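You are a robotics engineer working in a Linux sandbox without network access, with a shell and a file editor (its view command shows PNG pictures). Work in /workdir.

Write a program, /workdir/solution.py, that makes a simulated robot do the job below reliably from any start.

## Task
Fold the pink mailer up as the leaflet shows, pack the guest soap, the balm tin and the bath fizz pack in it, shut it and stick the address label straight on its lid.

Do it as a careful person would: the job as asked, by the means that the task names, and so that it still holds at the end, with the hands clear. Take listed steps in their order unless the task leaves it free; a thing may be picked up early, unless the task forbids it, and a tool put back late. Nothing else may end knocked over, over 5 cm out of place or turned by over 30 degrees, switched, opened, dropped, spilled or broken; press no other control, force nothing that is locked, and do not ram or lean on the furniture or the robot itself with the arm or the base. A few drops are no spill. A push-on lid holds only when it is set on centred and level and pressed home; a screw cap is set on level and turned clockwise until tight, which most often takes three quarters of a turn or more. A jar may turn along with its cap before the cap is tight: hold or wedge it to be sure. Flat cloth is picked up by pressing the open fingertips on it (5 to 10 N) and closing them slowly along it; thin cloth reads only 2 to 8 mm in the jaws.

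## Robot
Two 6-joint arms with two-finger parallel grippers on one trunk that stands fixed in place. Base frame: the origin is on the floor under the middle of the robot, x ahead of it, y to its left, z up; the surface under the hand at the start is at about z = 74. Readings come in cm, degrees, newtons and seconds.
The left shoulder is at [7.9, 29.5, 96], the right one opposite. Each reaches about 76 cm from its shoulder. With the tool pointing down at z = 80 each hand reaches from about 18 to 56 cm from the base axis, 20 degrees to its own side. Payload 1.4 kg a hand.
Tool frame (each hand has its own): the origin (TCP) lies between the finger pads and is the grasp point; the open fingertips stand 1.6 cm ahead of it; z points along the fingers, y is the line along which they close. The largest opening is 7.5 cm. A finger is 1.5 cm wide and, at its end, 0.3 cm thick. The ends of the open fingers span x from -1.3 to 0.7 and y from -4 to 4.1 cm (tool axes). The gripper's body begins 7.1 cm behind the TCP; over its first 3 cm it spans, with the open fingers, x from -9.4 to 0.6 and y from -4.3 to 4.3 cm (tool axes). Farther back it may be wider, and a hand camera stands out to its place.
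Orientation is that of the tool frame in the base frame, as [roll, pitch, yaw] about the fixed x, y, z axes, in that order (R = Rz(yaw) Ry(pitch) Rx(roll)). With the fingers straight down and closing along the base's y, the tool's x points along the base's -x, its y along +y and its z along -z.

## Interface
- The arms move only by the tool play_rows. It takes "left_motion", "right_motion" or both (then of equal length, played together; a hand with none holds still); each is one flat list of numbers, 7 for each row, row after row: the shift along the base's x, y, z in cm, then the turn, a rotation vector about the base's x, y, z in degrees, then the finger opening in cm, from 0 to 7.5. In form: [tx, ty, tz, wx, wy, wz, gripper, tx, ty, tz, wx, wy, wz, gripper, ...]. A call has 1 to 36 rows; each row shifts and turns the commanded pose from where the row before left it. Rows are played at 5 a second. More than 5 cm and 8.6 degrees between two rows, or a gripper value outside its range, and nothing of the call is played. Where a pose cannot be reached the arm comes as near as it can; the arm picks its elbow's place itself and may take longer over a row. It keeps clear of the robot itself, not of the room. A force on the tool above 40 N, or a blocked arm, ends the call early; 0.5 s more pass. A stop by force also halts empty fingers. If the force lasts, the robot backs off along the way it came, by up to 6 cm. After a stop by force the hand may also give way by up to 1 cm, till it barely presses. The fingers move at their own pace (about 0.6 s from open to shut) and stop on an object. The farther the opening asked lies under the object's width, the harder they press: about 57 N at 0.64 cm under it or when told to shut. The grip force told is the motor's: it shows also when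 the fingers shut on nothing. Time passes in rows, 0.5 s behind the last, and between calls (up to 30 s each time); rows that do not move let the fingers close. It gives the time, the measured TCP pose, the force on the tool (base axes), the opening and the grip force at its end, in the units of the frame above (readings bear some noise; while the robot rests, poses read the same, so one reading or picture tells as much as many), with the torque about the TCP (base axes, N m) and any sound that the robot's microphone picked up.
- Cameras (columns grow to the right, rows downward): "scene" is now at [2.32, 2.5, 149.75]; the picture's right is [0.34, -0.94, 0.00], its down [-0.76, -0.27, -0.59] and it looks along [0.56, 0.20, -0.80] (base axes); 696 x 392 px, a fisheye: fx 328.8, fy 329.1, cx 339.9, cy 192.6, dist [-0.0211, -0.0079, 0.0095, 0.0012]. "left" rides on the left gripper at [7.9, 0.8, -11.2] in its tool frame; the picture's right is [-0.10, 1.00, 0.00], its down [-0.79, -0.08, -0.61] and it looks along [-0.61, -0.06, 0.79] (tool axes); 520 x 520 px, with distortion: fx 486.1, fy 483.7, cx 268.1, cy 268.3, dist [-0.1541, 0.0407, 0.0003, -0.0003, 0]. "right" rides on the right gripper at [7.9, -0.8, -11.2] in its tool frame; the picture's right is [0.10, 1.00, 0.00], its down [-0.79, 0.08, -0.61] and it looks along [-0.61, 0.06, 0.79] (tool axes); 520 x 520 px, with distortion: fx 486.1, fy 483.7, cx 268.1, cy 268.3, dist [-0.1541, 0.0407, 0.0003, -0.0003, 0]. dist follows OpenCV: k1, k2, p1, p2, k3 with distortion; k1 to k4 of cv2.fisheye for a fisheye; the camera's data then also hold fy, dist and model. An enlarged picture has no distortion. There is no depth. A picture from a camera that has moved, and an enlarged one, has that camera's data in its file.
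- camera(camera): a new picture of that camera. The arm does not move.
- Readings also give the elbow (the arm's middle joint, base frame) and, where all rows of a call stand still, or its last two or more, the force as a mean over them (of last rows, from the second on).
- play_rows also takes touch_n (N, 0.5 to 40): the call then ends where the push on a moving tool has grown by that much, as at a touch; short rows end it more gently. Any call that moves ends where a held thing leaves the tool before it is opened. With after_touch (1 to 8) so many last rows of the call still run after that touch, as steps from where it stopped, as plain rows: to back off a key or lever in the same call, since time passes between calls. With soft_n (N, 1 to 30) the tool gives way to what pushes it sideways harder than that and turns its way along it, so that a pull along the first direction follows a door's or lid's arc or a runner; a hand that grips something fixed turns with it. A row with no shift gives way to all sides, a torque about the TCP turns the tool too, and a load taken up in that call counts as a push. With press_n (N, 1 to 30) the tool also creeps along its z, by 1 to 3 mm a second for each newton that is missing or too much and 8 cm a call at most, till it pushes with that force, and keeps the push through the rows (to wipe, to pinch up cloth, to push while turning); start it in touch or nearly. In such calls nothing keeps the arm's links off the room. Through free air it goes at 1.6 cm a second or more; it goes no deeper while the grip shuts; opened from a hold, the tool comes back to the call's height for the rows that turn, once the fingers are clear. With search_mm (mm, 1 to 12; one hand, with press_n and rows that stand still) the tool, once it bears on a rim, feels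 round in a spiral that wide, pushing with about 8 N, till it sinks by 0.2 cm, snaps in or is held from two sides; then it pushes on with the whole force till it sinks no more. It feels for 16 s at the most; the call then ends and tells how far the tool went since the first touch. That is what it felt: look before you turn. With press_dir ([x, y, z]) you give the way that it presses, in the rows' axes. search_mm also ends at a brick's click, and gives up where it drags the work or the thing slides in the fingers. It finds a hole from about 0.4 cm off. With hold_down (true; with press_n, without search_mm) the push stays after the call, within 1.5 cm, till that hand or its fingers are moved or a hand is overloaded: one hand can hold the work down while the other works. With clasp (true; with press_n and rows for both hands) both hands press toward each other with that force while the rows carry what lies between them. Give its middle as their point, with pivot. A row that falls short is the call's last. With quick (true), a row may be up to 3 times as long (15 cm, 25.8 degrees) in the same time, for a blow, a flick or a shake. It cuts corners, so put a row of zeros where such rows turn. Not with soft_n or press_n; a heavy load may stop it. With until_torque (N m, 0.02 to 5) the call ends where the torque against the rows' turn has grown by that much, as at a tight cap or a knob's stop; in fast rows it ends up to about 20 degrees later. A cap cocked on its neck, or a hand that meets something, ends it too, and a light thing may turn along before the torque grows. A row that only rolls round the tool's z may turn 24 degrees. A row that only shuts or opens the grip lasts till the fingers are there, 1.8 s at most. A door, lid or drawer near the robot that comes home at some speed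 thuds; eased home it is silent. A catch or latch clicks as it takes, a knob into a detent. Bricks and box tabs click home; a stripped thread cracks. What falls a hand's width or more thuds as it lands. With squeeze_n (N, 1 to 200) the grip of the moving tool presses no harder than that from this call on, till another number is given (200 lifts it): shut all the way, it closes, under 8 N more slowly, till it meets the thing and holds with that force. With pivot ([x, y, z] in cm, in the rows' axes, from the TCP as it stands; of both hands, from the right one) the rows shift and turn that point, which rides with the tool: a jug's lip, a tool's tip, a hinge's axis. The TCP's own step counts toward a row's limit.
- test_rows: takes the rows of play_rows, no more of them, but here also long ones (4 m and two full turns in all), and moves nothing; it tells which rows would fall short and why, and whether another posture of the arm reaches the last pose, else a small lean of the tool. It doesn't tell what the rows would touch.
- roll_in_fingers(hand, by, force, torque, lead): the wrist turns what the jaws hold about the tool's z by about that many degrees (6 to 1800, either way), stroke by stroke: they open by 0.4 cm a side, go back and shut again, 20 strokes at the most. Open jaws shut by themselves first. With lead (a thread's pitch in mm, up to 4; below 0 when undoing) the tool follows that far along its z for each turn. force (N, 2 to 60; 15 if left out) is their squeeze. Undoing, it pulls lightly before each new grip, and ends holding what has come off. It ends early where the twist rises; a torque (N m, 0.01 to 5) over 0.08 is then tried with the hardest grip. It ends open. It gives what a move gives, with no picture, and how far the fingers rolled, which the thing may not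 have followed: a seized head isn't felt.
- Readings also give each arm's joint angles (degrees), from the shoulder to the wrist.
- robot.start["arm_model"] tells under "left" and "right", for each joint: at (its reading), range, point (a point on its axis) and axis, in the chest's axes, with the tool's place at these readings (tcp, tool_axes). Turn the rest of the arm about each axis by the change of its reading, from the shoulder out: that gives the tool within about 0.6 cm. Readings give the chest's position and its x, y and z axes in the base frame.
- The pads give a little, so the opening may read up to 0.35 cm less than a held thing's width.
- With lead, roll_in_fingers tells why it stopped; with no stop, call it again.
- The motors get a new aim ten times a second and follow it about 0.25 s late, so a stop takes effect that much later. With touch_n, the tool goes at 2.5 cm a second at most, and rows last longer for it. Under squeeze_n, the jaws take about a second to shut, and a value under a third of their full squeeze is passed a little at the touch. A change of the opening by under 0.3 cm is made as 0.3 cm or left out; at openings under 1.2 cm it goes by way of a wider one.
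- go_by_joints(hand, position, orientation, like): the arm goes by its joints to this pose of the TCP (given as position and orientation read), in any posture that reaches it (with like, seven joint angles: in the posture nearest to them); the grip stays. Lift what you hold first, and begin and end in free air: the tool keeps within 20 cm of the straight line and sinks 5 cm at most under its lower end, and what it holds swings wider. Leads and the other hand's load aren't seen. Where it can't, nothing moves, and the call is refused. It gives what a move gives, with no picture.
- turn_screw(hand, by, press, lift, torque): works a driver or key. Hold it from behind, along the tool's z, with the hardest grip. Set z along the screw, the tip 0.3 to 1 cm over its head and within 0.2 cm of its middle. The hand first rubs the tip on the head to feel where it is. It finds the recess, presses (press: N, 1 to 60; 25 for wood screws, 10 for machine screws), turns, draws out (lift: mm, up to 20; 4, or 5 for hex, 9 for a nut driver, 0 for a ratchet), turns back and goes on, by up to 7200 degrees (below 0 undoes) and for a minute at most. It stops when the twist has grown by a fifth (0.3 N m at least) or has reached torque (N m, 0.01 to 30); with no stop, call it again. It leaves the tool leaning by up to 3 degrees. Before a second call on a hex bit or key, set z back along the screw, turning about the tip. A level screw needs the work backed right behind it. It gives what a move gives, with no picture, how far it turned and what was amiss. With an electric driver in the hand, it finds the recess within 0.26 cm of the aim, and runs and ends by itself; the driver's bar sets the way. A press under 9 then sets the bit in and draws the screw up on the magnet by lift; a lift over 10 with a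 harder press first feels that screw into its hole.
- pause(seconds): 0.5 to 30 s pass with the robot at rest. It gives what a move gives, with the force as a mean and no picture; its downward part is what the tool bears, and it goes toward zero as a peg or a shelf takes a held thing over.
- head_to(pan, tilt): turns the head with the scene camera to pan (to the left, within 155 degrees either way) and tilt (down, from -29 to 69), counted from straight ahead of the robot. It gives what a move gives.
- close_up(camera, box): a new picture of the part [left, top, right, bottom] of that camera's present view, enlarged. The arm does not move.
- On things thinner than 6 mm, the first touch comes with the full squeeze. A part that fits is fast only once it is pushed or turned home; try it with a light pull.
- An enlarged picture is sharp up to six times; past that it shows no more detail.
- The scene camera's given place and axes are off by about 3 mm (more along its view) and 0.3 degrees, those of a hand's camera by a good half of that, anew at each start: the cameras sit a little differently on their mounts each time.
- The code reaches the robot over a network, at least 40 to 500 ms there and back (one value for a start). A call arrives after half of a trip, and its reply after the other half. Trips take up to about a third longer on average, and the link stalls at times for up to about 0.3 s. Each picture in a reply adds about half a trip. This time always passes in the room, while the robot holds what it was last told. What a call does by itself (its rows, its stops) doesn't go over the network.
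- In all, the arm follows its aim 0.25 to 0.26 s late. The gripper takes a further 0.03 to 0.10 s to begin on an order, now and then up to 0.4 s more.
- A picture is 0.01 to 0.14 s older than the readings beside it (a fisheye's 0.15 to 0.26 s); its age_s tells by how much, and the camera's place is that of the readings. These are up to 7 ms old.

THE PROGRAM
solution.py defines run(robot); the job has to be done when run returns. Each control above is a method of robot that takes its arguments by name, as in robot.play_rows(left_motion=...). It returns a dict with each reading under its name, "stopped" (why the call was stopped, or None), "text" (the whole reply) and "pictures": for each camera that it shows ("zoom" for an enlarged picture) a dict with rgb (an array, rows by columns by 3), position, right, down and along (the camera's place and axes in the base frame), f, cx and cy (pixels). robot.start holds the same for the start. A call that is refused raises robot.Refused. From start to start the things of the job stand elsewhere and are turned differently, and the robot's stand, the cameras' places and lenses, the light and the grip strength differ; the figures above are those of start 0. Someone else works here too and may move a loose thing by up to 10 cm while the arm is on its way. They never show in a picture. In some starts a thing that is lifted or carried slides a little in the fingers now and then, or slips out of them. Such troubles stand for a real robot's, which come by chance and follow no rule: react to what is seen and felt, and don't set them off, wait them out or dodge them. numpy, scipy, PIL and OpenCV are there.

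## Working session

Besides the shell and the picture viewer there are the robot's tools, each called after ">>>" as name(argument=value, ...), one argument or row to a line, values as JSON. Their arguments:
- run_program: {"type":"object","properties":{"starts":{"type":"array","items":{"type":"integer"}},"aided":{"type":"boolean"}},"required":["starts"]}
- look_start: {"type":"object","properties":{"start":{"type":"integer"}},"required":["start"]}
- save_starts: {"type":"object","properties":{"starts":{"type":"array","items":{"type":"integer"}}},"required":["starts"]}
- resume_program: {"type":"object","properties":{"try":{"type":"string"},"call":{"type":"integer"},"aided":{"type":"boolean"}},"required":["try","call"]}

Start 0 reads:
time: 0.0
left_position: [32.47, 22.99, 95.32]
left_orientation: [179.7, 0.7, 179.6]
left_wrist_force: [0.2, -1.0, -0.3]
left_wrist_torque: [-0.01, -0.03, 0.01]
left_width: 7.49
left_gripper_force: 0.1
left_joint angles: [13.1, 9.4, 0.0, 100.3, 69.6, 90.5, 12.7]
left_elbow: [12.2, 28.6, 121.98]
right_position: [25.88, -8.54, 98.84]
right_orientation: [179.5, 0.4, -179.1]
right_wrist_force: [-0.4, 0.2, 0.0]
right_wrist_torque: [0.01, 0.0, 0.01]
right_width: 7.49
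right_gripper_force: 0.0
right_joint angles: [41.5, 10.8, 0.0, 90.7, 77.9, 89.9, 40.6]
right_elbow: [11.2, -25.4, 121.92]
chest position: [-0.01, -0.01, 96.0]
chest axes: [[1.0, 0.0, 0.0], [0.0, 1.0, 0.0], [0.0, 0.0, 1.0]]
head pan, tilt: [19.9, 53.5]
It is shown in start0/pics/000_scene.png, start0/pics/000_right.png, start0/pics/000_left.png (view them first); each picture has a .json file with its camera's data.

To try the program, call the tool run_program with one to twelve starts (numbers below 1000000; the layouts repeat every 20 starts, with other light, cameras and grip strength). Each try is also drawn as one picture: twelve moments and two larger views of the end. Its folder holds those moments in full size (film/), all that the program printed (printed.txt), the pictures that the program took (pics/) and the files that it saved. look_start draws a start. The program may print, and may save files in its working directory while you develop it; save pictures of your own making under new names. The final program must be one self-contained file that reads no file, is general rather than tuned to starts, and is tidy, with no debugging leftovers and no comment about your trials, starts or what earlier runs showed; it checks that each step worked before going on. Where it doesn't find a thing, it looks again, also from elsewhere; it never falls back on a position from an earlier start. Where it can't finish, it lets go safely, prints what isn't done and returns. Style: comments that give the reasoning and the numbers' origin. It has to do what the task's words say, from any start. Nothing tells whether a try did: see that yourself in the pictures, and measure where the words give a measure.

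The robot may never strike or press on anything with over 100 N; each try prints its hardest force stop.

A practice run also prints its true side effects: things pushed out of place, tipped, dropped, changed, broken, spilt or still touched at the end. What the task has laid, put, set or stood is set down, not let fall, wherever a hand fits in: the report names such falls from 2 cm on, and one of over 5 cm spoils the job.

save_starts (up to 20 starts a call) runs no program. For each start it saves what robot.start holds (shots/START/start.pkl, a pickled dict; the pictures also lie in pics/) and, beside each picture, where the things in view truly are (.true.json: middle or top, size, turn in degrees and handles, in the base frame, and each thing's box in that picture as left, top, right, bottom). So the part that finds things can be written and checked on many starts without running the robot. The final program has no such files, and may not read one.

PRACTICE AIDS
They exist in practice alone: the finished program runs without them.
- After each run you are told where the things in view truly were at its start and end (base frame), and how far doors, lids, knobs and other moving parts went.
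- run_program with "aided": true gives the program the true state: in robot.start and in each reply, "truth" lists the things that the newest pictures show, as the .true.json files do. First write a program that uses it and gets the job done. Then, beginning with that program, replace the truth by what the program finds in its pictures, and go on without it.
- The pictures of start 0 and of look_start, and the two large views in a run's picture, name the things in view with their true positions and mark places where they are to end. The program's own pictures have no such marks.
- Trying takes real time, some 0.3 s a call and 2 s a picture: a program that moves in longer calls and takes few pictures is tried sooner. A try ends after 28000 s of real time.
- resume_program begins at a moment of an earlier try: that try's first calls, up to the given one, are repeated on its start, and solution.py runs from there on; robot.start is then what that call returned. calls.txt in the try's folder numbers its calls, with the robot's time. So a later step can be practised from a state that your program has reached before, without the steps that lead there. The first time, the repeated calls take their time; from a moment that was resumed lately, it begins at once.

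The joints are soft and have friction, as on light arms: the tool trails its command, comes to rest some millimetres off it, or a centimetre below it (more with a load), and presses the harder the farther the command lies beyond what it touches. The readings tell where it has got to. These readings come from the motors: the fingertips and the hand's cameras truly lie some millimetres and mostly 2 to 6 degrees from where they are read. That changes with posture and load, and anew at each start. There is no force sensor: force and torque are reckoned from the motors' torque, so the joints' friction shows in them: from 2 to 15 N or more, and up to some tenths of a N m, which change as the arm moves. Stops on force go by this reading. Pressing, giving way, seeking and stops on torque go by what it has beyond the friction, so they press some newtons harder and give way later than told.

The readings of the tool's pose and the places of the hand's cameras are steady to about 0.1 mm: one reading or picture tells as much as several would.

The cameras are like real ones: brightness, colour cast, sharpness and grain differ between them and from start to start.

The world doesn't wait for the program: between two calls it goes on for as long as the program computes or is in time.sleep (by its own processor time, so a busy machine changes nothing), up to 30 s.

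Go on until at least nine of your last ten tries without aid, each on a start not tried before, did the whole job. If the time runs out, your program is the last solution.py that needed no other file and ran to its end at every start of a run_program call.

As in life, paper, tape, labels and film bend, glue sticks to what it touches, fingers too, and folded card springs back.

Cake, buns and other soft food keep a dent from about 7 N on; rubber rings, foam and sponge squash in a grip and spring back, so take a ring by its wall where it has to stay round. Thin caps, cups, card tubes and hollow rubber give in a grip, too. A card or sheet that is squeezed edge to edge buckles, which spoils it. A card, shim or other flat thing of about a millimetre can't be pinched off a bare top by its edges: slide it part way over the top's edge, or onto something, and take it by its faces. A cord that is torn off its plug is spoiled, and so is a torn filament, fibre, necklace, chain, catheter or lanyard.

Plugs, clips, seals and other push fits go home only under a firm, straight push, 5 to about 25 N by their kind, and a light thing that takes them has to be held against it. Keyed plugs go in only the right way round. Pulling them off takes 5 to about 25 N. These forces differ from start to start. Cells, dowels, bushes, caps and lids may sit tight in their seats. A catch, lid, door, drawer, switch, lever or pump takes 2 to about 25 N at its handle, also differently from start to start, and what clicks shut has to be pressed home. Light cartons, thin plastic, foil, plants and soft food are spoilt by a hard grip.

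```bash
cd /workdir; ls -laR . | head -50; cat start0/pics/*.json; nproc; free -g; python3 -c "import cv2, scipy, numpy; print(cv2.__version__, scipy.__version__, numpy.__version__)"
```

```text
.:
total 16
drwxr-xr-x  4 agent agent 4096 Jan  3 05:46 .
drwxr-xr-x 22 root  root  4096 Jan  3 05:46 ..
drwxr-xr-x  2 agent agent 4096 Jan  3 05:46 pics
drwxr-xr-x  3 agent agent 4096 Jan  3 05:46 start0

./pics:
total 8
drwxr-xr-x 2 agent agent 4096 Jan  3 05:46 .
drwxr-xr-x 4 agent agent 4096 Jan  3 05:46 ..

./start0:
total 12
drwxr-xr-x 3 agent agent 4096 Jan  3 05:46 .
drwxr-xr-x 4 agent agent 4096 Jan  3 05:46 ..
drwxr-xr-x 2 agent agent 4096 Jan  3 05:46 pics

./start0/pics:
total 1076
drwxr-xr-x 2 agent agent   4096 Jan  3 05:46 .
drwxr-xr-x 3 agent agent   4096 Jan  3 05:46 ..
-rw-r--r-- 1 agent agent    275 Jan  1  1970 000_left.json
-rw-r--r-- 1 agent agent 306207 Jan  1  1970 000_left.png
-rw-r--r-- 1 agent agent    275 Jan  1  1970 000_right.json
-rw-r--r-- 1 agent agent 316026 Jan  1  1970 000_right.png
-rw-r--r-- 1 agent agent    268 Jan  1  1970 000_scene.json
-rw-r--r-- 1 agent agent 450605 Jan  1  1970 000_scene.png
{"position": [24.51, 23.62, 106.46], "right": [0.1046, 0.9945, 0.0069], "down": [0.778, -0.0861, 0.6224], "along": [0.6195, -0.0598, -0.7827], "f": 486.1, "cx": 268.1, "cy": 268.3, "fy": 483.7, "dist": [-0.1541, 0.0407, 0.0003, -0.0003, 0], "model": "radial", "age_s": 0.066}{"position": [18.02, -9.64, 110.04], "right": [-0.1137, 0.9935, 0.0076], "down": [0.7813, 0.0846, 0.6184], "along": [0.6137, 0.0762, -0.7859], "f": 486.1, "cx": 268.1, "cy": 268.3, "fy": 483.7, "dist": [-0.1541, 0.0407, 0.0003, -0.0003, 0], "model": "radial", "age_s": 0.084}{"position": [2.32, 2.5, 149.75], "right": [0.3398, -0.9405, 0.0], "down": [-0.7561, -0.2732, -0.5947], "along":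 [0.5593, 0.202, -0.804], "f": 328.8, "cx": 339.9, "cy": 192.6, "fy": 329.1, "dist": [-0.0211, -0.0079, 0.0095, 0.0012], "model": "fisheye", "age_s": 0.246}2
               total        used        free      shared  buff/cache   available
Mem:               3           0           3           0           0           3
Swap:              0           0           0
4.12.0 1.16.1 2.3.5
```

View /workdir/start0/pics/000_scene.png

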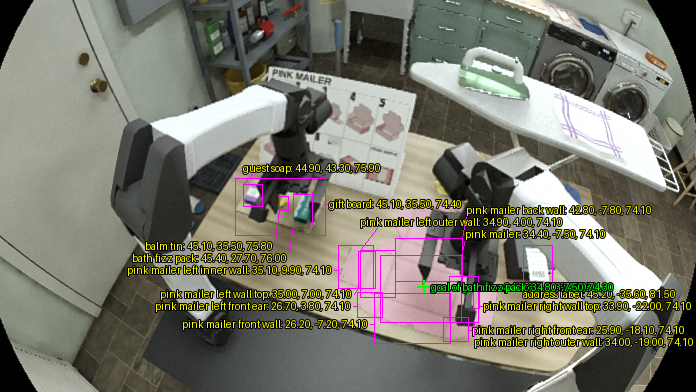

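View /workdir/start0/pics/000_right.png

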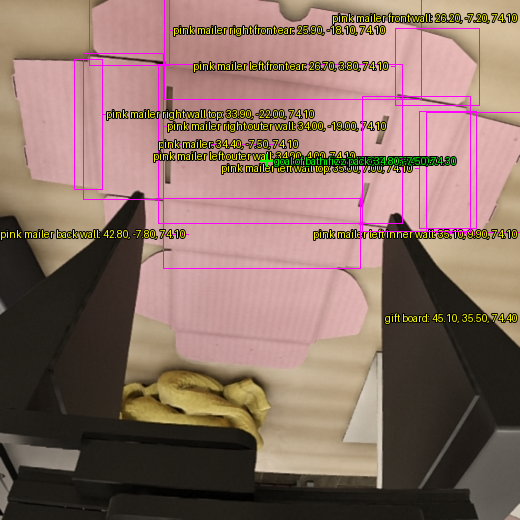

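View /workdir/start0/pics/000_left.png

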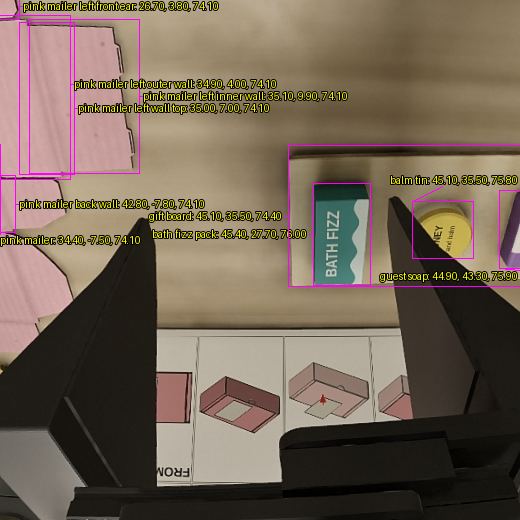

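>>> save_starts(
  starts=[0,1,2,3,4,5,6,7,8,9,10,11,12,13,14,15,16,17,18,19],
)

```text
shots/0: start.pkl, pics/000_scene.true.json, pics/000_right.true.json, pics/000_left.true.json
shots/1: start.pkl, pics/000_scene.true.json, pics/000_right.true.json, pics/000_left.true.json
shots/2: start.pkl, pics/000_scene.true.json, pics/000_right.true.json, pics/000_left.true.json
shots/3: start.pkl, pics/000_scene.true.json, pics/000_right.true.json, pics/000_left.true.json
shots/4: start.pkl, pics/000_scene.true.json, pics/000_right.true.json, pics/000_left.true.json
shots/5: start.pkl, pics/000_scene.true.json, pics/000_right.true.json, pics/000_left.true.json
shots/6: start.pkl, pics/000_scene.true.json, pics/000_right.true.json, pics/000_left.true.json
shots/7: start.pkl, pics/000_scene.true.json, pics/000_right.true.json, pics/000_left.true.json
shots/8: start.pkl, pics/000_scene.true.json, pics/000_right.true.json, pics/000_left.true.json
shots/9: start.pkl, pics/000_scene.true.json, pics/000_right.true.json, pics/000_left.true.json
shots/10: start.pkl, pics/000_scene.true.json, pics/000_right.true.json, pics/000_left.true.json
shots/11: start.pkl, pics/000_scene.true.json, pics/000_right.true.json, pics/000_left.true.json
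shots/12: start.pkl, pics/000_scene.true.json, pics/000_right.true.json, pics/000_left.true.json
shots/13: start.pkl, pics/000_scene.true.json, pics/000_right.true.json, pics/000_left.true.json
shots/14: start.pkl, pics/000_scene.true.json, pics/000_right.true.json, pics/000_left.true.json
shots/15: start.pkl, pics/000_scene.true.json, pics/000_right.true.json, pics/000_left.true.json
shots/16: start.pkl, pics/000_scene.true.json, pics/000_right.true.json, pics/000_left.true.json
shots/17: start.pkl, pics/000_scene.true.json, pics/000_right.true.json, pics/000_left.true.json
shots/18: start.pkl, pics/000_scene.true.json, pics/000_right.true.json, pics/000_left.true.json
shots/19: start.pkl, pics/000_scene.true.json, pics/000_right.true.json, pics/000_left.true.json
```

```bash
cd /workdir; ls shots/0 shots/0/pics; cat shots/0/pics/000_scene.true.json; echo; echo; cat shots/0/pics/000_right.true.json; echo; python3 -c "
import pickle
d=pickle.load(open('shots/0/start.pkl','rb'))
for k,v in d.items():
    if k!='pictures': print(k, repr(v))
for k,v in d['pictures'].items():
    print(k,{a:(b if a!='rgb' else b.shape) for a,b in v.items()})
"
```

```text
shots/0:
pics
start.pkl

shots/0/pics:
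000_left.json
000_left.png
000_left.true.json
000_right.json
000_right.png
000_right.true.json
000_scene.json
000_scene.png
000_scene.true.json
{"time_s": 0.0, "things": [{"name": "pink mailer", "centre": [34.4, -7.5, 74.1], "size": [17.6, 11.3, 0.3], "yaw": -92.0, "tilt": 0, "foot_top_z": [74.0, 74.3], "box": [380, 255, 461, 322]}, {"name": "guest soap", "centre": [44.9, 43.3, 75.9], "size": [6.2, 4.0, 2.2], "yaw": -178.0, "tilt": 0, "foot_top_z": [74.8, 77.0], "box": [243, 184, 262, 206]}, {"name": "pink mailer inside", "top": [34.8, -7.5, 74.3], "size": [13.2, 8.6], "yaw": -92.0}, {"name": "balm tin", "centre": [45.1, 35.5, 75.8], "size": [4.7, 4.7, 2.1], "yaw": -178.0, "tilt": 0, "foot_top_z": [74.8, 76.9], "box": [279, 196, 288, 210]}, {"name": "bath fizz pack", "centre": [45.4, 27.7, 76.0], "size": [7.8, 3.8, 2.4], "yaw": -178.0, "tilt": 0, "foot_top_z": [74.8, 77.2], "box": [293, 194, 312, 225]}, {"name": "address label", "centre": [45.2, -35.6, 81.5], "size": [6.0, 9.0, 0.0], "yaw": -78.0, "tilt": 0, "foot_top_z": [81.4, 81.6], "box": [523, 245, 552, 285]}, {"name": "pink mailer front wall", "centre": [26.2, -7.2, 74.1], "moves": "turns", "axis": [0.04, 1.0, 0.0], "pivot": [28.8, -7.3, 74.1], "now": 0.0, "shut_open": [90.0, 0.0], "box": [374, 293, 450, 343]}, {"name": "pink mailer left inner wall", "centre": [35.1, 9.9, 74.1], "handles": [[35.2, 11.7, 74.1]], "moves": "turns", "axis": [1.0, -0.04, 0.0], "pivot": [35.0, 7.3, 74.1], "now": 0.0, "shut_open": [90.0, 0.0], "box": [338, 245, 373, 288]}, {"name": "pink mailer right front ear", "centre": [25.9, -18.1, 74.1], "handles": [[26.2, -20.1, 74.1]], "moves": "turns", "axis": [-1.0, 0.04, 0.0], "pivot": [25.7, -15.6, 74.1], "now": -0.0, "shut_open": [90.0, 0.0], "box": [443, 317, 468, 341]}, {"name": "pink mailer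 left wall top", "centre": [35.0, 7.0, 74.1], "moves": "turns", "axis": [1.0, -0.04, 0.0], "pivot": [35.0, 6.6, 74.1], "now": 0.0, "shut_open": [90.0, 0.0], "box": [358, 251, 375, 288]}, {"name": "pink mailer left front ear", "centre": [26.7, 3.8, 74.1], "handles": [[27.2, 5.7, 74.1]], "moves": "turns", "axis": [1.0, -0.04, 0.0], "pivot": [26.4, 1.3, 74.1], "now": -0.0, "shut_open": [90.0, 0.0], "box": [357, 292, 382, 317]}, {"name": "gift board", "centre": [45.1, 35.5, 74.4], "size": [12.0, 23.0, 0.8], "yaw": -178.0, "tilt": 0, "foot_top_z": [74.0, 74.8], "box": [235, 178, 325, 235]}, {"name": "pink mailer right outer wall", "centre": [34.0, -19.0, 74.1], "moves": "turns", "axis": [-1.0, 0.04, 0.0], "pivot": [34.1, -16.3, 74.1], "now": -0.0, "shut_open": [90.0, 0.0], "box": [449, 276, 478, 322]}, {"name": "pink mailer left outer wall", "centre": [34.9, 4.0, 74.1], "moves": "turns", "axis": [1.0, -0.04, 0.0], "pivot": [34.8, 1.3, 74.1], "now": -0.0, "shut_open": [90.0, 0.0], "box": [360, 250, 395, 297]}, {"name": "pink mailer right wall top", "centre": [33.9, -22.0, 74.1], "moves": "turns", "axis": [-1.0, 0.04, 0.0], "pivot": [33.9, -21.6, 74.1], "now": 0.0, "shut_open": [90.0, 0.0], "box": [473, 291, 479, 308]}, {"name": "pink mailer back wall", "centre": [42.8, -7.8, 74.1], "moves": "turns", "axis": [-0.04, -1.0, 0.0], "pivot": [40.1, -7.7, 74.1], "now": -0.0, "shut_open": [90.0, 0.0], "box": [395, 238, 462, 281]}]}

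{"time_s": 0.0, "things": [{"name": "pink mailer", "centre": [34.4, -7.5, 74.1], "size": [17.6, 11.3, 0.3], "yaw": -92.0, "tilt": 0, "foot_top_z": [74.0, 74.3], "box": [158, 64, 402, 223]}, {"name": "guest soap", "centre": [44.9, 43.3, 75.9], "size": [6.2, 4.0, 2.2], "yaw": -178.0, "tilt": 0, "foot_top_z": [74.8, 77.0]}, {"name": "pink mailer inside", "top": [34.8, -7.5, 74.3], "size": [13.2, 8.6], "yaw": -92.0}, {"name": "balm tin", "centre": [45.1, 35.5, 75.8], "size": [4.7, 4.7, 2.1], "yaw": -178.0, "tilt": 0, "foot_top_z": [74.8, 76.9]}, {"name": "bath fizz pack", "centre": [45.4, 27.7, 76.0], "size": [7.8, 3.8, 2.4], "yaw": -178.0, "tilt": 0, "foot_top_z": [74.8, 77.2]}, {"name": "address label", "centre": [45.2, -35.6, 81.5], "size": [6.0, 9.0, 0.0], "yaw": -78.0, "tilt": 0, "foot_top_z": [81.4, 81.6]}, {"name": "pink mailer front wall", "centre": [26.2, -7.2, 74.1], "moves": "turns", "axis": [0.04, 1.0, 0.0], "pivot": [28.8, -7.3, 74.1], "now": 0.0, "shut_open": [90.0, 0.0], "box": [164, -12, 421, 99]}, {"name": "pink mailer left inner wall", "centre": [35.1, 9.9, 74.1], "handles": [[35.2, 11.7, 74.1]], "moves": "turns", "axis": [1.0, -0.04, 0.0], "pivot": [35.0, 7.3, 74.1], "now": 0.0, "shut_open": [90.0, 0.0], "box": [426, 112, 532, 232]}, {"name": "pink mailer right front ear", "centre": [25.9, -18.1, 74.1], "handles": [[26.2, -20.1, 74.1]], "moves": "turns", "axis": [-1.0, 0.04, 0.0], "pivot": [25.7, -15.6, 74.1], "now": -0.0, "shut_open": [90.0, 0.0], "box": [89, -12, 169, 65]}, {"name": "pink mailer left wall top", "centre": [35.0, 7.0, 74.1], "moves": "turns", "axis": [1.0, -0.04, 0.0], "pivot": [35.0, 6.6, 74.1], "now": 0.0, "shut_open": [90.0, 0.0], "box": [419, 111, 476, 228]}, {"name": "pink mailer left front ear", "centre": [26.7, 3.8, 74.1], "handles":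 [[27.2, 5.7, 74.1]], "moves": "turns", "axis": [1.0, -0.04, 0.0], "pivot": [26.4, 1.3, 74.1], "now": -0.0, "shut_open": [90.0, 0.0], "box": [395, 28, 479, 105]}, {"name": "gift board", "centre": [45.1, 35.5, 74.4], "size": [12.0, 23.0, 0.8], "yaw": -178.0, "tilt": 0, "foot_top_z": [74.0, 74.8], "box": [543, 310, 551, 328]}, {"name": "pink mailer right outer wall", "centre": [34.0, -19.0, 74.1], "moves": "turns", "axis": [-1.0, 0.04, 0.0], "pivot": [34.1, -16.3, 74.1], "now": -0.0, "shut_open": [90.0, 0.0], "box": [83, 53, 163, 199]}, {"name": "pink mailer left outer wall", "centre": [34.9, 4.0, 74.1], "moves": "turns", "axis": [1.0, -0.04, 0.0], "pivot": [34.8, 1.3, 74.1], "now": -0.0, "shut_open": [90.0, 0.0], "box": [362, 96, 470, 231]}, {"name": "pink mailer right wall top", "centre": [33.9, -22.0, 74.1], "moves": "turns", "axis": [-1.0, 0.04, 0.0], "pivot": [33.9, -21.6, 74.1], "now": 0.0, "shut_open": [90.0, 0.0], "box": [74, 59, 102, 189]}, {"name": "pink mailer back wall", "centre": [42.8, -7.8, 74.1], "moves": "turns", "axis": [-0.04, -1.0, 0.0], "pivot": [40.1, -7.7, 74.1], "now": -0.0, "shut_open": [90.0, 0.0], "box": [163, 198, 360, 268]}]}
stopped None
text 'time: 0.0\nleft_position: [32.47, 22.99, 95.32]\nleft_orientation: [179.7, 0.7, 179.6]\nleft_wrist_force: [0.2, -1.0, -0.3]\nleft_wrist_torque: [-0.01, -0.03, 0.01]\nleft_width: 7.49\nleft_gripper_force: 0.1\nleft_joint angles: [13.1, 9.4, 0.0, 100.3, 69.6, 90.5, 12.7]\nleft_elbow: [12.2, 28.6, 121.98]\nright_position: [25.88, -8.54, 98.84]\nright_orientation: [179.5, 0.4, -179.1]\nright_wrist_force: [-0.4, 0.2, 0.0]\nright_wrist_torque: [0.01, 0.0, 0.01]\nright_width: 7.49\nright_gripper_force: 0.0\nright_joint angles: [41.5, 10.8, 0.0, 90.7, 77.9, 89.9, 40.6]\nright_elbow: [11.2, -25.4, 121.92]\nchest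 position: [-0.01, -0.01, 96.0]\nchest axes: [[1.0, 0.0, 0.0], [0.0, 1.0, 0.0], [0.0, 0.0, 1.0]]\nhead pan, tilt: [19.9, 53.5]'
time 0.0
left_position [32.47, 22.99, 95.32]
left_orientation [179.7, 0.7, 179.6]
left_wrist_force [0.2, -1.0, -0.3]
left_wrist_torque [-0.01, -0.03, 0.01]
left_width 7.49
left_gripper_force 0.1
left_joint angles [13.1, 9.4, 0.0, 100.3, 69.6, 90.5, 12.7]
left_elbow [12.2, 28.6, 121.98]
right_position [25.88, -8.54, 98.84]
right_orientation [179.5, 0.4, -179.1]
right_wrist_force [-0.4, 0.2, 0.0]
right_wrist_torque [0.01, 0.0, 0.01]
right_width 7.49
right_gripper_force 0.0
right_joint angles [41.5, 10.8, 0.0, 90.7, 77.9, 89.9, 40.6]
right_elbow [11.2, -25.4, 121.92]
chest position [-0.01, -0.01, 96.0]
chest axes [[1.0, 0.0, 0.0], [0.0, 1.0, 0.0], [0.0, 0.0, 1.0]]
head pan, tilt [19.9, 53.5]
arm_model {'left': {'at': [13.07, 9.45, 0.0, 100.33, 69.59, 90.49, 12.68], 'range': [[-148.0, 173.0], [-88.0, 118.0], [0.0, 0.0], [2.0, 175.0], [-88.0, 88.0], [2.0, 178.0], [-118.0, 118.0]], 'point': [[6.0, 30.0, -4.09], [7.95, 29.55, 0.0], [7.95, 29.55, 0.0], [12.17, 28.56, 26.04], [36.6, 22.89, 23.4], [40.53, 21.98, 16.04], [36.73, 22.89, 12.47]], 'axis': [[0.0, 0.0, -1.0], [0.2262, 0.9741, 0.0], [0.0, 0.0, 0.0], [0.2262, 0.9741, 0.0], [0.2262, 0.9741, 0.0], [0.974, -0.2262, 0.011], [-0.0127, -0.0058, 0.9999]], 'slides': [False, False, False, False, False, False, False], 'tcp': [32.49, 23.0, -0.69], 'tool_axes': [[-0.9999, 0.0069, -0.0126], [0.0069, 1.0, 0.0059], [0.0127, 0.0058, -0.9999]]}, 'right': {'at': [41.52, 10.82, 0.0, 90.72, 77.86, 89.88, 40.57], 'range': [[-148.0, 173.0], [-88.0, 118.0], [0.0, 0.0], [2.0, 175.0], [-88.0, 88.0], [2.0, 178.0], [-118.0, 118.0]], 'point': [[6.0, -30.0, -4.09], [7.5, -28.67, 0.0], [7.5, -28.67, 0.0], [11.21, -25.39, 25.93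], [30.08, -8.68, 26.91], [33.09, -6.01, 19.55], [30.16, -8.6, 15.98]], 'axis': [[0.0, 0.0, 1.0], [-0.6629, 0.7487, 0.0], [0.0, 0.0, 0.0], [-0.6629, 0.7487, 0.0], [-0.6629, 0.7487, 0.0], [-0.7487, -0.6629, -0.0105], [0.0065, 0.0085, -0.9999]], 'slides': [False, False, False, False, False, False, False], 'tcp': [25.85, -8.56, 2.85], 'tool_axes': [[-0.9998, -0.0165, -0.0066], [-0.0166, 0.9998, 0.0084], [0.0065, 0.0085, -0.9999]]}}
scene {'position': array([  2.32,   2.5 , 149.75]), 'right': array([ 0.3398, -0.9405,  0.    ]), 'down': array([-0.7561, -0.2732, -0.5947]), 'along': array([ 0.5593,  0.202 , -0.804 ]), 'f': 328.8, 'cx': 339.9, 'cy': 192.6, 'fy': 329.1, 'dist': array([-0.0211, -0.0079,  0.0095,  0.0012]), 'model': 'fisheye', 'age_s': 0.246, 'rgb': (392, 696, 3)}
right {'position': array([ 18.02,  -9.64, 110.04]), 'right': array([-0.1137,  0.9935,  0.0076]), 'down': array([0.7813, 0.0846, 0.6184]), 'along': array([ 0.6137,  0.0762, -0.7859]), 'f': 486.1, 'cx': 268.1, 'cy': 268.3, 'fy': 483.7, 'dist': array([-0.1541,  0.0407,  0.0003, -0.0003,  0.    ]), 'model': 'radial', 'age_s': 0.084, 'rgb': (520, 520, 3)}
left {'position': array([ 24.51,  23.62, 106.46]), 'right': array([0.1046, 0.9945, 0.0069]), 'down': array([ 0.778 , -0.0861,  0.6224]), 'along': array([ 0.6195, -0.0598, -0.7827]), 'f': 486.1, 'cx': 268.1, 'cy': 268.3, 'fy': 483.7, 'dist': array([-0.1541,  0.0407,  0.0003, -0.0003,  0.    ]), 'model': 'radial', 'age_s': 0.066, 'rgb': (520, 520, 3)}
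```

```bash
cd /workdir; python3 -c "
import pickle,json
from PIL import Image
import numpy as np
ims=[]
for s in range(20):
    d=pickle.load(open(f'shots/{s}/start.pkl','rb'))
    T={}
    for c in ['scene','left','right']:
        for t in json.load(open(f'shots/{s}/pics/000_{c}.true.json'))['things']: T[t['name']]=t
    print(s, d['left_position'], d['right_position'], d['chest position'], d['head pan, tilt'])
    for n,t in T.items():
        if 'moves' not in t: print('    ',n, t.get('centre',t.get('top')), t['size'], t['yaw'], t.get('foot_top_z'))
    ims.append(d['pictures']['scene']['rgb'])
for k in range(0,20,6):
    sub=ims[k:k+6]
    while len(sub)<6: sub.append(np.zeros_like(ims[0]))
    Image.fromarray(np.vstack([np.hstack(sub[i:i+2]) for i in (0,2,4)])).save(f'pics/starts{k}.png')
"
```

```text
0 [32.47, 22.99, 95.32] [25.88, -8.54, 98.84] [-0.01, -0.01, 96.0] [19.9, 53.5]
     pink mailer [34.4, -7.5, 74.1] [17.6, 11.3, 0.3] -92.0 [74.0, 74.3]
     guest soap [44.9, 43.3, 75.9] [6.2, 4.0, 2.2] -178.0 [74.8, 77.0]
     pink mailer inside [34.8, -7.5, 74.3] [13.2, 8.6] -92.0 None
     balm tin [45.1, 35.5, 75.8] [4.7, 4.7, 2.1] -178.0 [74.8, 76.9]
     bath fizz pack [45.4, 27.7, 76.0] [7.8, 3.8, 2.4] -178.0 [74.8, 77.2]
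     address label [45.2, -35.6, 81.5] [6.0, 9.0, 0.0] -78.0 [81.4, 81.6]
     gift board [45.1, 35.5, 74.4] [12.0, 23.0, 0.8] -178.0 [74.0, 74.8]
1 [23.82, 49.18, 95.34] [30.81, -12.14, 95.51] [0.02, 0.0, 96.01] [8.6, 41.8]
     pink mailer [42.6, -5.9, 74.1] [17.6, 11.3, 0.3] -102.0 [74.0, 74.3]
     guest soap [55.0, 27.5, 75.9] [6.2, 4.0, 2.2] -25.0 [74.8, 77.0]
     pink mailer inside [43.0, -6.0, 74.3] [13.2, 8.6] -102.0 None
     balm tin [58.3, 34.6, 75.8] [4.7, 4.7, 2.1] -25.0 [74.8, 76.9]
     bath fizz pack [61.6, 41.7, 76.0] [7.8, 3.8, 2.4] -25.0 [74.8, 77.2]
     address label [46.0, -42.4, 81.5] [6.0, 9.0, 0.0] -53.0 [81.4, 81.6]
2 [23.72, 49.23, 100.11] [28.07, -43.15, 95.27] [0.01, -0.02, 96.0] [-0.6, 68.8]
     pink mailer [45.6, -5.5, 74.2] [17.6, 11.3, 0.3] -87.0 [74.0, 74.3]
     guest soap [43.8, 33.9, 75.9] [6.2, 4.0, 2.2] -94.0 [74.8, 77.0]
     pink mailer inside [46.0, -5.5, 74.3] [13.2, 8.6] -87.0 None
     balm tin [51.6, 33.3, 75.8] [4.7, 4.7, 2.1] -94.0 [74.8, 76.9]
     bath fizz pack [59.4, 32.7, 76.0] [7.8, 3.8, 2.4] -94.0 [74.8, 77.2]
     address label [48.0, -34.3, 81.5] [6.0, 9.0, 0.0] -65.0 [81.4, 81.6]
     label feeder [51.4, -32.7, 77.7] [12.0, 11.8, 7.5] -65.0 [74.0, 81.5]
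     gift board [51.6, 33.3, 74.4] [12.0, 23.0, 0.8] -94.0 [74.0, 74.8]
3 [26.61, 58.19, 95.51] [26.94, -5.7, 95.44] [-0.0, 0.0, 95.99] [-3.2, 61.3]
     pink mailer [40.4, 3.2, 74.1] [17.6, 11.3, 0.3] -57.0 [74.0, 74.3]
     guest soap [41.5, 27.7, 75.9] [6.2, 4.0, 2.2] -25.0 [74.8, 77.0]
     pink mailer inside [40.7, 3.4, 74.3] [13.2, 8.6] -57.0 None
     balm tin [44.8, 34.8, 75.8] [4.7, 4.7, 2.1] -25.0 [74.8, 76.9]
     bath fizz pack [48.1, 41.9, 76.0] [7.8, 3.8, 2.4] -25.0 [74.8, 77.2]
     address label [40.2, -42.4, 81.5] [6.0, 9.0, 0.0] -69.0 [81.4, 81.6]
4 [30.73, 12.7, 95.47] [25.49, -8.89, 101.91] [-0.01, -0.0, 96.0] [-18.0, 42.1]
     pink mailer [32.5, -13.1, 74.1] [17.6, 11.3, 0.3] -60.0 [74.0, 74.3]
     guest soap [52.5, 33.3, 75.9] [6.2, 4.0, 2.2] 112.0 [74.8, 77.0]
     pink mailer inside [32.8, -12.9, 74.3] [13.2, 8.6] -60.0 None
     balm tin [45.3, 30.4, 75.8] [4.7, 4.7, 2.1] 112.0 [74.8, 76.9]
     bath fizz pack [38.0, 27.5, 76.0] [7.8, 3.8, 2.4] 112.0 [74.8, 77.2]
     gift board [45.3, 30.4, 74.4] [12.0, 23.0, 0.8] 112.0 [74.0, 74.8]
5 [30.19, 55.2, 95.57] [25.13, -10.18, 101.75] [0.01, 0.01, 96.01] [-29.3, 46.5]
     pink mailer [40.2, -1.0, 74.1] [17.6, 11.3, 0.3] -87.0 [74.0, 74.3]
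     guest soap [48.1, 23.7, 75.9] [6.2, 4.0, 2.2] -64.0 [74.8, 77.0]
     pink mailer inside [40.6, -1.0, 74.3] [13.2, 8.6] -87.0 None
     balm tin [55.1, 27.2, 75.8] [4.7, 4.7, 2.1] -64.0 [74.8, 76.9]
     bath fizz pack [62.1, 30.6, 76.0] [7.8, 3.8, 2.4] -64.0 [74.8, 77.2]
6 [25.81, 29.69, 98.81] [27.14, 1.64, 95.64] [0.01, -0.02, 96.0] [-0.4, 64.8]
     pink mailer [23.5, 8.1, 74.1] [17.6, 11.3, 0.3] -57.0 [74.0, 74.3]
     guest soap [22.4, 47.4, 75.9] [6.2, 4.0, 2.2] -150.0 [74.8, 77.0]
     pink mailer inside [23.8, 8.3, 74.3] [13.2, 8.6] -57.0 None
     balm tin [26.3, 40.7, 75.8] [4.7, 4.7, 2.1] -150.0 [74.8, 76.9]
     bath fizz pack [30.3, 34.0, 76.0] [7.8, 3.8, 2.4] -150.0 [74.8, 77.2]
     address label [23.6, -27.4, 81.5] [6.0, 9.0, 0.0] -115.0 [81.4, 81.6]
     gift board [26.3, 40.7, 74.4] [12.0, 23.0, 0.8] -150.0 [74.0, 74.8]
7 [30.77, 12.25, 95.5] [30.75, -12.34, 95.49] [-0.01, 0.01, 96.01] [-27.1, 64.3]
     pink mailer [26.9, -9.9, 74.1] [17.6, 11.3, 0.3] -97.0 [74.0, 74.3]
     guest soap [41.9, 34.3, 75.9] [6.2, 4.0, 2.2] 140.0 [74.8, 77.0]
     pink mailer inside [27.3, -10.0, 74.3] [13.2, 8.6] -97.0 None
     balm tin [36.9, 28.3, 75.8] [4.7, 4.7, 2.1] 140.0 [74.8, 76.9]
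     bath fizz pack [31.9, 22.3, 76.0] [7.8, 3.8, 2.4] 140.0 [74.8, 77.2]
     address label [35.5, -37.8, 81.5] [6.0, 9.0, 0.0] -72.0 [81.4, 81.6]
8 [30.91, 36.54, 95.29] [31.16, -35.57, 95.29] [-0.02, 0.01, 95.99] [-3.5, 40.1]
     pink mailer [39.9, 10.6, 74.1] [17.6, 11.3, 0.3] -79.0 [74.0, 74.3]
     guest soap [46.0, 48.1, 75.9] [6.2, 4.0, 2.2] 107.0 [74.8, 77.0]
     pink mailer inside [40.3, 10.7, 74.3] [13.2, 8.6] -79.0 None
     balm tin [38.5, 45.9, 75.8] [4.7, 4.7, 2.1] 106.0 [74.8, 76.9]
     bath fizz pack [31.0, 43.7, 76.0] [7.8, 3.8, 2.4] 107.0 [74.8, 77.2]
     address label [37.1, -31.7, 81.5] [6.0, 9.0, 0.0] -55.0 [81.4, 81.6]
     label feeder [40.2, -29.5, 77.7] [12.0, 11.8, 7.5] -55.0 [74.0, 81.5]
     gift board [38.5, 45.9, 74.4] [12.0, 23.0, 0.8] 107.0 [74.0, 74.8]
9 [30.55, 54.8, 95.71] [31.17, -11.56, 95.5] [-0.0, 0.01, 96.01] [-24.7, 68.8]
     pink mailer [37.9, -1.9, 74.1] [17.6, 11.3, 0.3] -98.0 [74.0, 74.3]
     guest soap [55.3, 22.2, 75.9] [6.2, 4.0, 2.2] 57.0 [74.8, 77.0]
     pink mailer inside [38.3, -2.0, 74.3] [13.2, 8.6] -98.0 None
     balm tin [48.8, 26.4, 75.8] [4.7, 4.7, 2.1] 57.0 [74.8, 76.9]
     bath fizz pack [42.2, 30.6, 76.0] [7.8, 3.8, 2.4] 57.0 [74.8, 77.2]
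     address label [35.3, -47.5, 81.5] [6.0, 9.0, 0.0] -62.0 [81.4, 81.6]
10 [37.28, 29.93, 95.45] [32.45, -7.97, 95.48] [-0.02, 0.02, 96.0] [2.8, 46.9]
     pink mailer [33.3, 0.8, 74.1] [17.6, 11.3, 0.3] -117.0 [74.0, 74.3]
     guest soap [58.3, 33.1, 75.9] [6.2, 4.0, 2.2] 93.0 [74.8, 77.0]
     pink mailer inside [33.6, 0.6, 74.3] [13.2, 8.6] -117.0 None
     balm tin [50.5, 32.8, 75.8] [4.7, 4.7, 2.1] 93.0 [74.8, 76.9]
     bath fizz pack [42.7, 32.5, 76.0] [7.8, 3.8, 2.4] 93.0 [74.8, 77.2]
     address label [38.2, -34.5, 81.5] [6.0, 9.0, 0.0] -54.0 [81.4, 81.6]
     gift board [50.5, 32.8, 74.4] [12.0, 23.0, 0.8] 93.0 [74.0, 74.8]
11 [28.56, 56.77, 95.63] [31.79, -10.4, 95.43] [-0.0, 0.01, 96.01] [-21.2, 68.8]
     pink mailer [33.3, 1.5, 74.1] [17.6, 11.3, 0.3] -95.0 [74.0, 74.3]
     guest soap [45.3, 34.4, 75.9] [6.2, 4.0, 2.2] -127.0 [74.8, 77.0]
     pink mailer inside [33.7, 1.5, 74.3] [13.2, 8.6] -95.0 None
     balm tin [51.6, 29.7, 75.8] [4.7, 4.7, 2.1] -127.0 [74.8, 76.9]
     bath fizz pack [57.8, 25.0, 76.0] [7.8, 3.8, 2.4] -127.0 [74.8, 77.2]
     address label [50.7, -42.9, 81.5] [6.0, 9.0, 0.0] -78.0 [81.4, 81.6]
12 [19.6, 62.2, 95.2] [26.86, 0.19, 95.59] [0.0, -0.01, 95.99] [5.4, 66.7]
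     pink mailer [28.5, 4.5, 74.1] [17.6, 11.3, 0.3] -94.0 [74.0, 74.3]
     guest soap [41.2, 49.1, 75.9] [6.2, 4.0, 2.2] 137.0 [74.8, 77.0]
     pink mailer inside [28.9, 4.5, 74.3] [13.2, 8.6] -94.0 None
     balm tin [35.9, 43.3, 75.8] [4.7, 4.7, 2.1] 137.0 [74.8, 76.9]
     bath fizz pack [30.7, 37.6, 76.0] [7.8, 3.8, 2.4] 137.0 [74.8, 77.2]
     address label [32.2, -29.0, 81.5] [6.0, 9.0, 0.0] -70.0 [81.4, 81.6]
13 [38.01, 19.41, 95.59] [25.48, -9.02, 101.75] [0.0, -0.0, 95.99] [-2.6, 50.8]
     pink mailer [45.2, -1.7, 74.1] [17.6, 11.3, 0.3] -135.0 [74.0, 74.3]
     guest soap [36.7, 27.8, 75.9] [6.2, 4.0, 2.2] -78.0 [74.8, 77.0]
     pink mailer inside [45.5, -2.0, 74.3] [13.2, 8.6] -135.0 None
     balm tin [44.3, 29.5, 75.8] [4.7, 4.7, 2.1] -78.0 [74.8, 76.9]
     bath fizz pack [51.9, 31.2, 76.0] [7.8, 3.8, 2.4] -78.0 [74.8, 77.2]
     address label [44.4, -39.2, 81.5] [6.0, 9.0, 0.0] -105.0 [81.4, 81.6]
     gift board [44.3, 29.5, 74.4] [12.0, 23.0, 0.8] -78.0 [74.0, 74.8]
14 [25.65, 47.31, 101.76] [31.27, -12.18, 95.52] [0.01, 0.0, 96.01] [-25.9, 46.9]
     pink mailer [32.1, -3.3, 74.1] [17.6, 11.3, 0.3] -94.0 [74.0, 74.3]
     guest soap [58.9, 26.4, 75.9] [6.2, 4.0, 2.2] 124.0 [74.8, 77.0]
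     pink mailer inside [32.5, -3.3, 74.3] [13.2, 8.6] -94.0 None
     balm tin [52.5, 22.0, 75.8] [4.7, 4.7, 2.1] 124.0 [74.8, 76.9]
     bath fizz pack [46.0, 17.6, 76.0] [7.8, 3.8, 2.4] 124.0 [74.8, 77.2]
     address label [44.8, -42.6, 81.5] [6.0, 9.0, 0.0] -93.0 [81.4, 81.6]
15 [21.44, 61.12, 95.4] [30.75, -36.68, 95.3] [-0.0, -0.01, 96.02] [-16.2, 54.6]
     pink mailer [36.5, 9.5, 74.1] [17.6, 11.3, 0.3] -104.0 [74.0, 74.3]
     guest soap [56.3, 47.4, 75.9] [6.2, 4.0, 2.2] 117.0 [74.8, 77.0]
     pink mailer inside [36.9, 9.4, 74.3] [13.2, 8.6] -104.0 None
     balm tin [49.3, 43.9, 75.8] [4.7, 4.7, 2.1] 117.0 [74.8, 76.9]
     bath fizz pack [42.3, 40.4, 76.0] [7.8, 3.8, 2.4] 117.0 [74.8, 77.2]
     address label [48.4, -28.3, 81.5] [6.0, 9.0, 0.0] -63.0 [81.4, 81.6]
     label feeder [51.8, -26.6, 77.7] [12.0, 11.8, 7.5] -63.0 [74.0, 81.5]
     gift board [49.3, 43.9, 74.4] [12.0, 23.0, 0.8] 117.0 [74.0, 74.8]
16 [37.09, 23.37, 95.43] [32.41, -7.84, 95.52] [-0.0, -0.0, 96.0] [-30.0, 62.3]
     pink mailer [28.2, -8.1, 74.1] [17.6, 11.3, 0.3] -84.0 [74.0, 74.3]
     guest soap [35.1, 32.8, 75.9] [6.2, 4.0, 2.2] -104.0 [74.8, 77.0]
     pink mailer inside [28.6, -8.0, 74.3] [13.2, 8.6] -84.0 None
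     balm tin [42.7, 30.9, 75.8] [4.7, 4.7, 2.1] -104.0 [74.8, 76.9]
     bath fizz pack [50.3, 29.0, 76.0] [7.8, 3.8, 2.4] -104.0 [74.8, 77.2]
     gift board [42.7, 30.9, 74.4] [12.0, 23.0, 0.8] -104.0 [74.0, 74.8]
17 [32.12, 23.48, 98.97] [25.95, -8.71, 99.53] [-0.01, -0.02, 96.02] [-29.1, 68.8]
     pink mailer [35.4, -3.0, 74.1] [17.6, 11.3, 0.3] -102.0 [74.0, 74.3]
     guest soap [37.2, 29.3, 75.9] [6.2, 4.0, 2.2] -81.0 [74.8, 77.0]
     pink mailer inside [35.8, -3.1, 74.3] [13.2, 8.6] -102.0 None
     balm tin [44.9, 30.6, 75.8] [4.7, 4.7, 2.1] -81.0 [74.8, 76.9]
     bath fizz pack [52.6, 31.8, 76.0] [7.8, 3.8, 2.4] -81.0 [74.8, 77.2]
     address label [41.2, -44.3, 81.5] [6.0, 9.0, 0.0] -120.0 [81.4, 81.6]
     gift board [44.9, 30.6, 74.4] [12.0, 23.0, 0.8] -81.0 [74.0, 74.8]
18 [30.83, 12.41, 95.48] [30.53, -13.57, 95.44] [-0.0, -0.01, 95.99] [4.3, 68.8]
     pink mailer [32.5, -9.6, 74.1] [17.6, 11.3, 0.3] -64.0 [74.0, 74.3]
     guest soap [35.2, 19.8, 75.9] [6.2, 4.0, 2.2] -41.0 [74.8, 77.0]
     pink mailer inside [32.8, -9.5, 74.3] [13.2, 8.6] -64.0 None
     balm tin [40.3, 25.7, 75.8] [4.7, 4.7, 2.1] -41.0 [74.8, 76.9]
     bath fizz pack [45.4, 31.6, 76.0] [7.8, 3.8, 2.4] -41.0 [74.8, 77.2]
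     address label [42.5, -37.9, 81.5] [6.0, 9.0, 0.0] -119.0 [81.4, 81.6]
19 [23.42, 48.5, 102.24] [27.96, -43.32, 97.41] [-0.0, -0.01, 96.02] [-19.6, 68.8]
     pink mailer [41.0, -3.1, 74.1] [17.6, 11.3, 0.3] -110.0 [74.0, 74.3]
     guest soap [62.8, 35.9, 75.9] [6.2, 4.0, 2.2] 119.0 [74.8, 77.0]
     pink mailer inside [41.4, -3.2, 74.3] [13.2, 8.6] -110.0 None
     balm tin [55.9, 32.2, 75.8] [4.7, 4.7, 2.1] 119.0 [74.8, 76.9]
     bath fizz pack [49.1, 28.4, 76.0] [7.8, 3.8, 2.4] 119.0 [74.8, 77.2]
     address label [44.6, -40.4, 81.5] [6.0, 9.0, 0.0] -69.0 [81.4, 81.6]
     label feeder [48.2, -39.1, 77.7] [12.0, 11.8, 7.5] -69.0 [74.0, 81.5]
```

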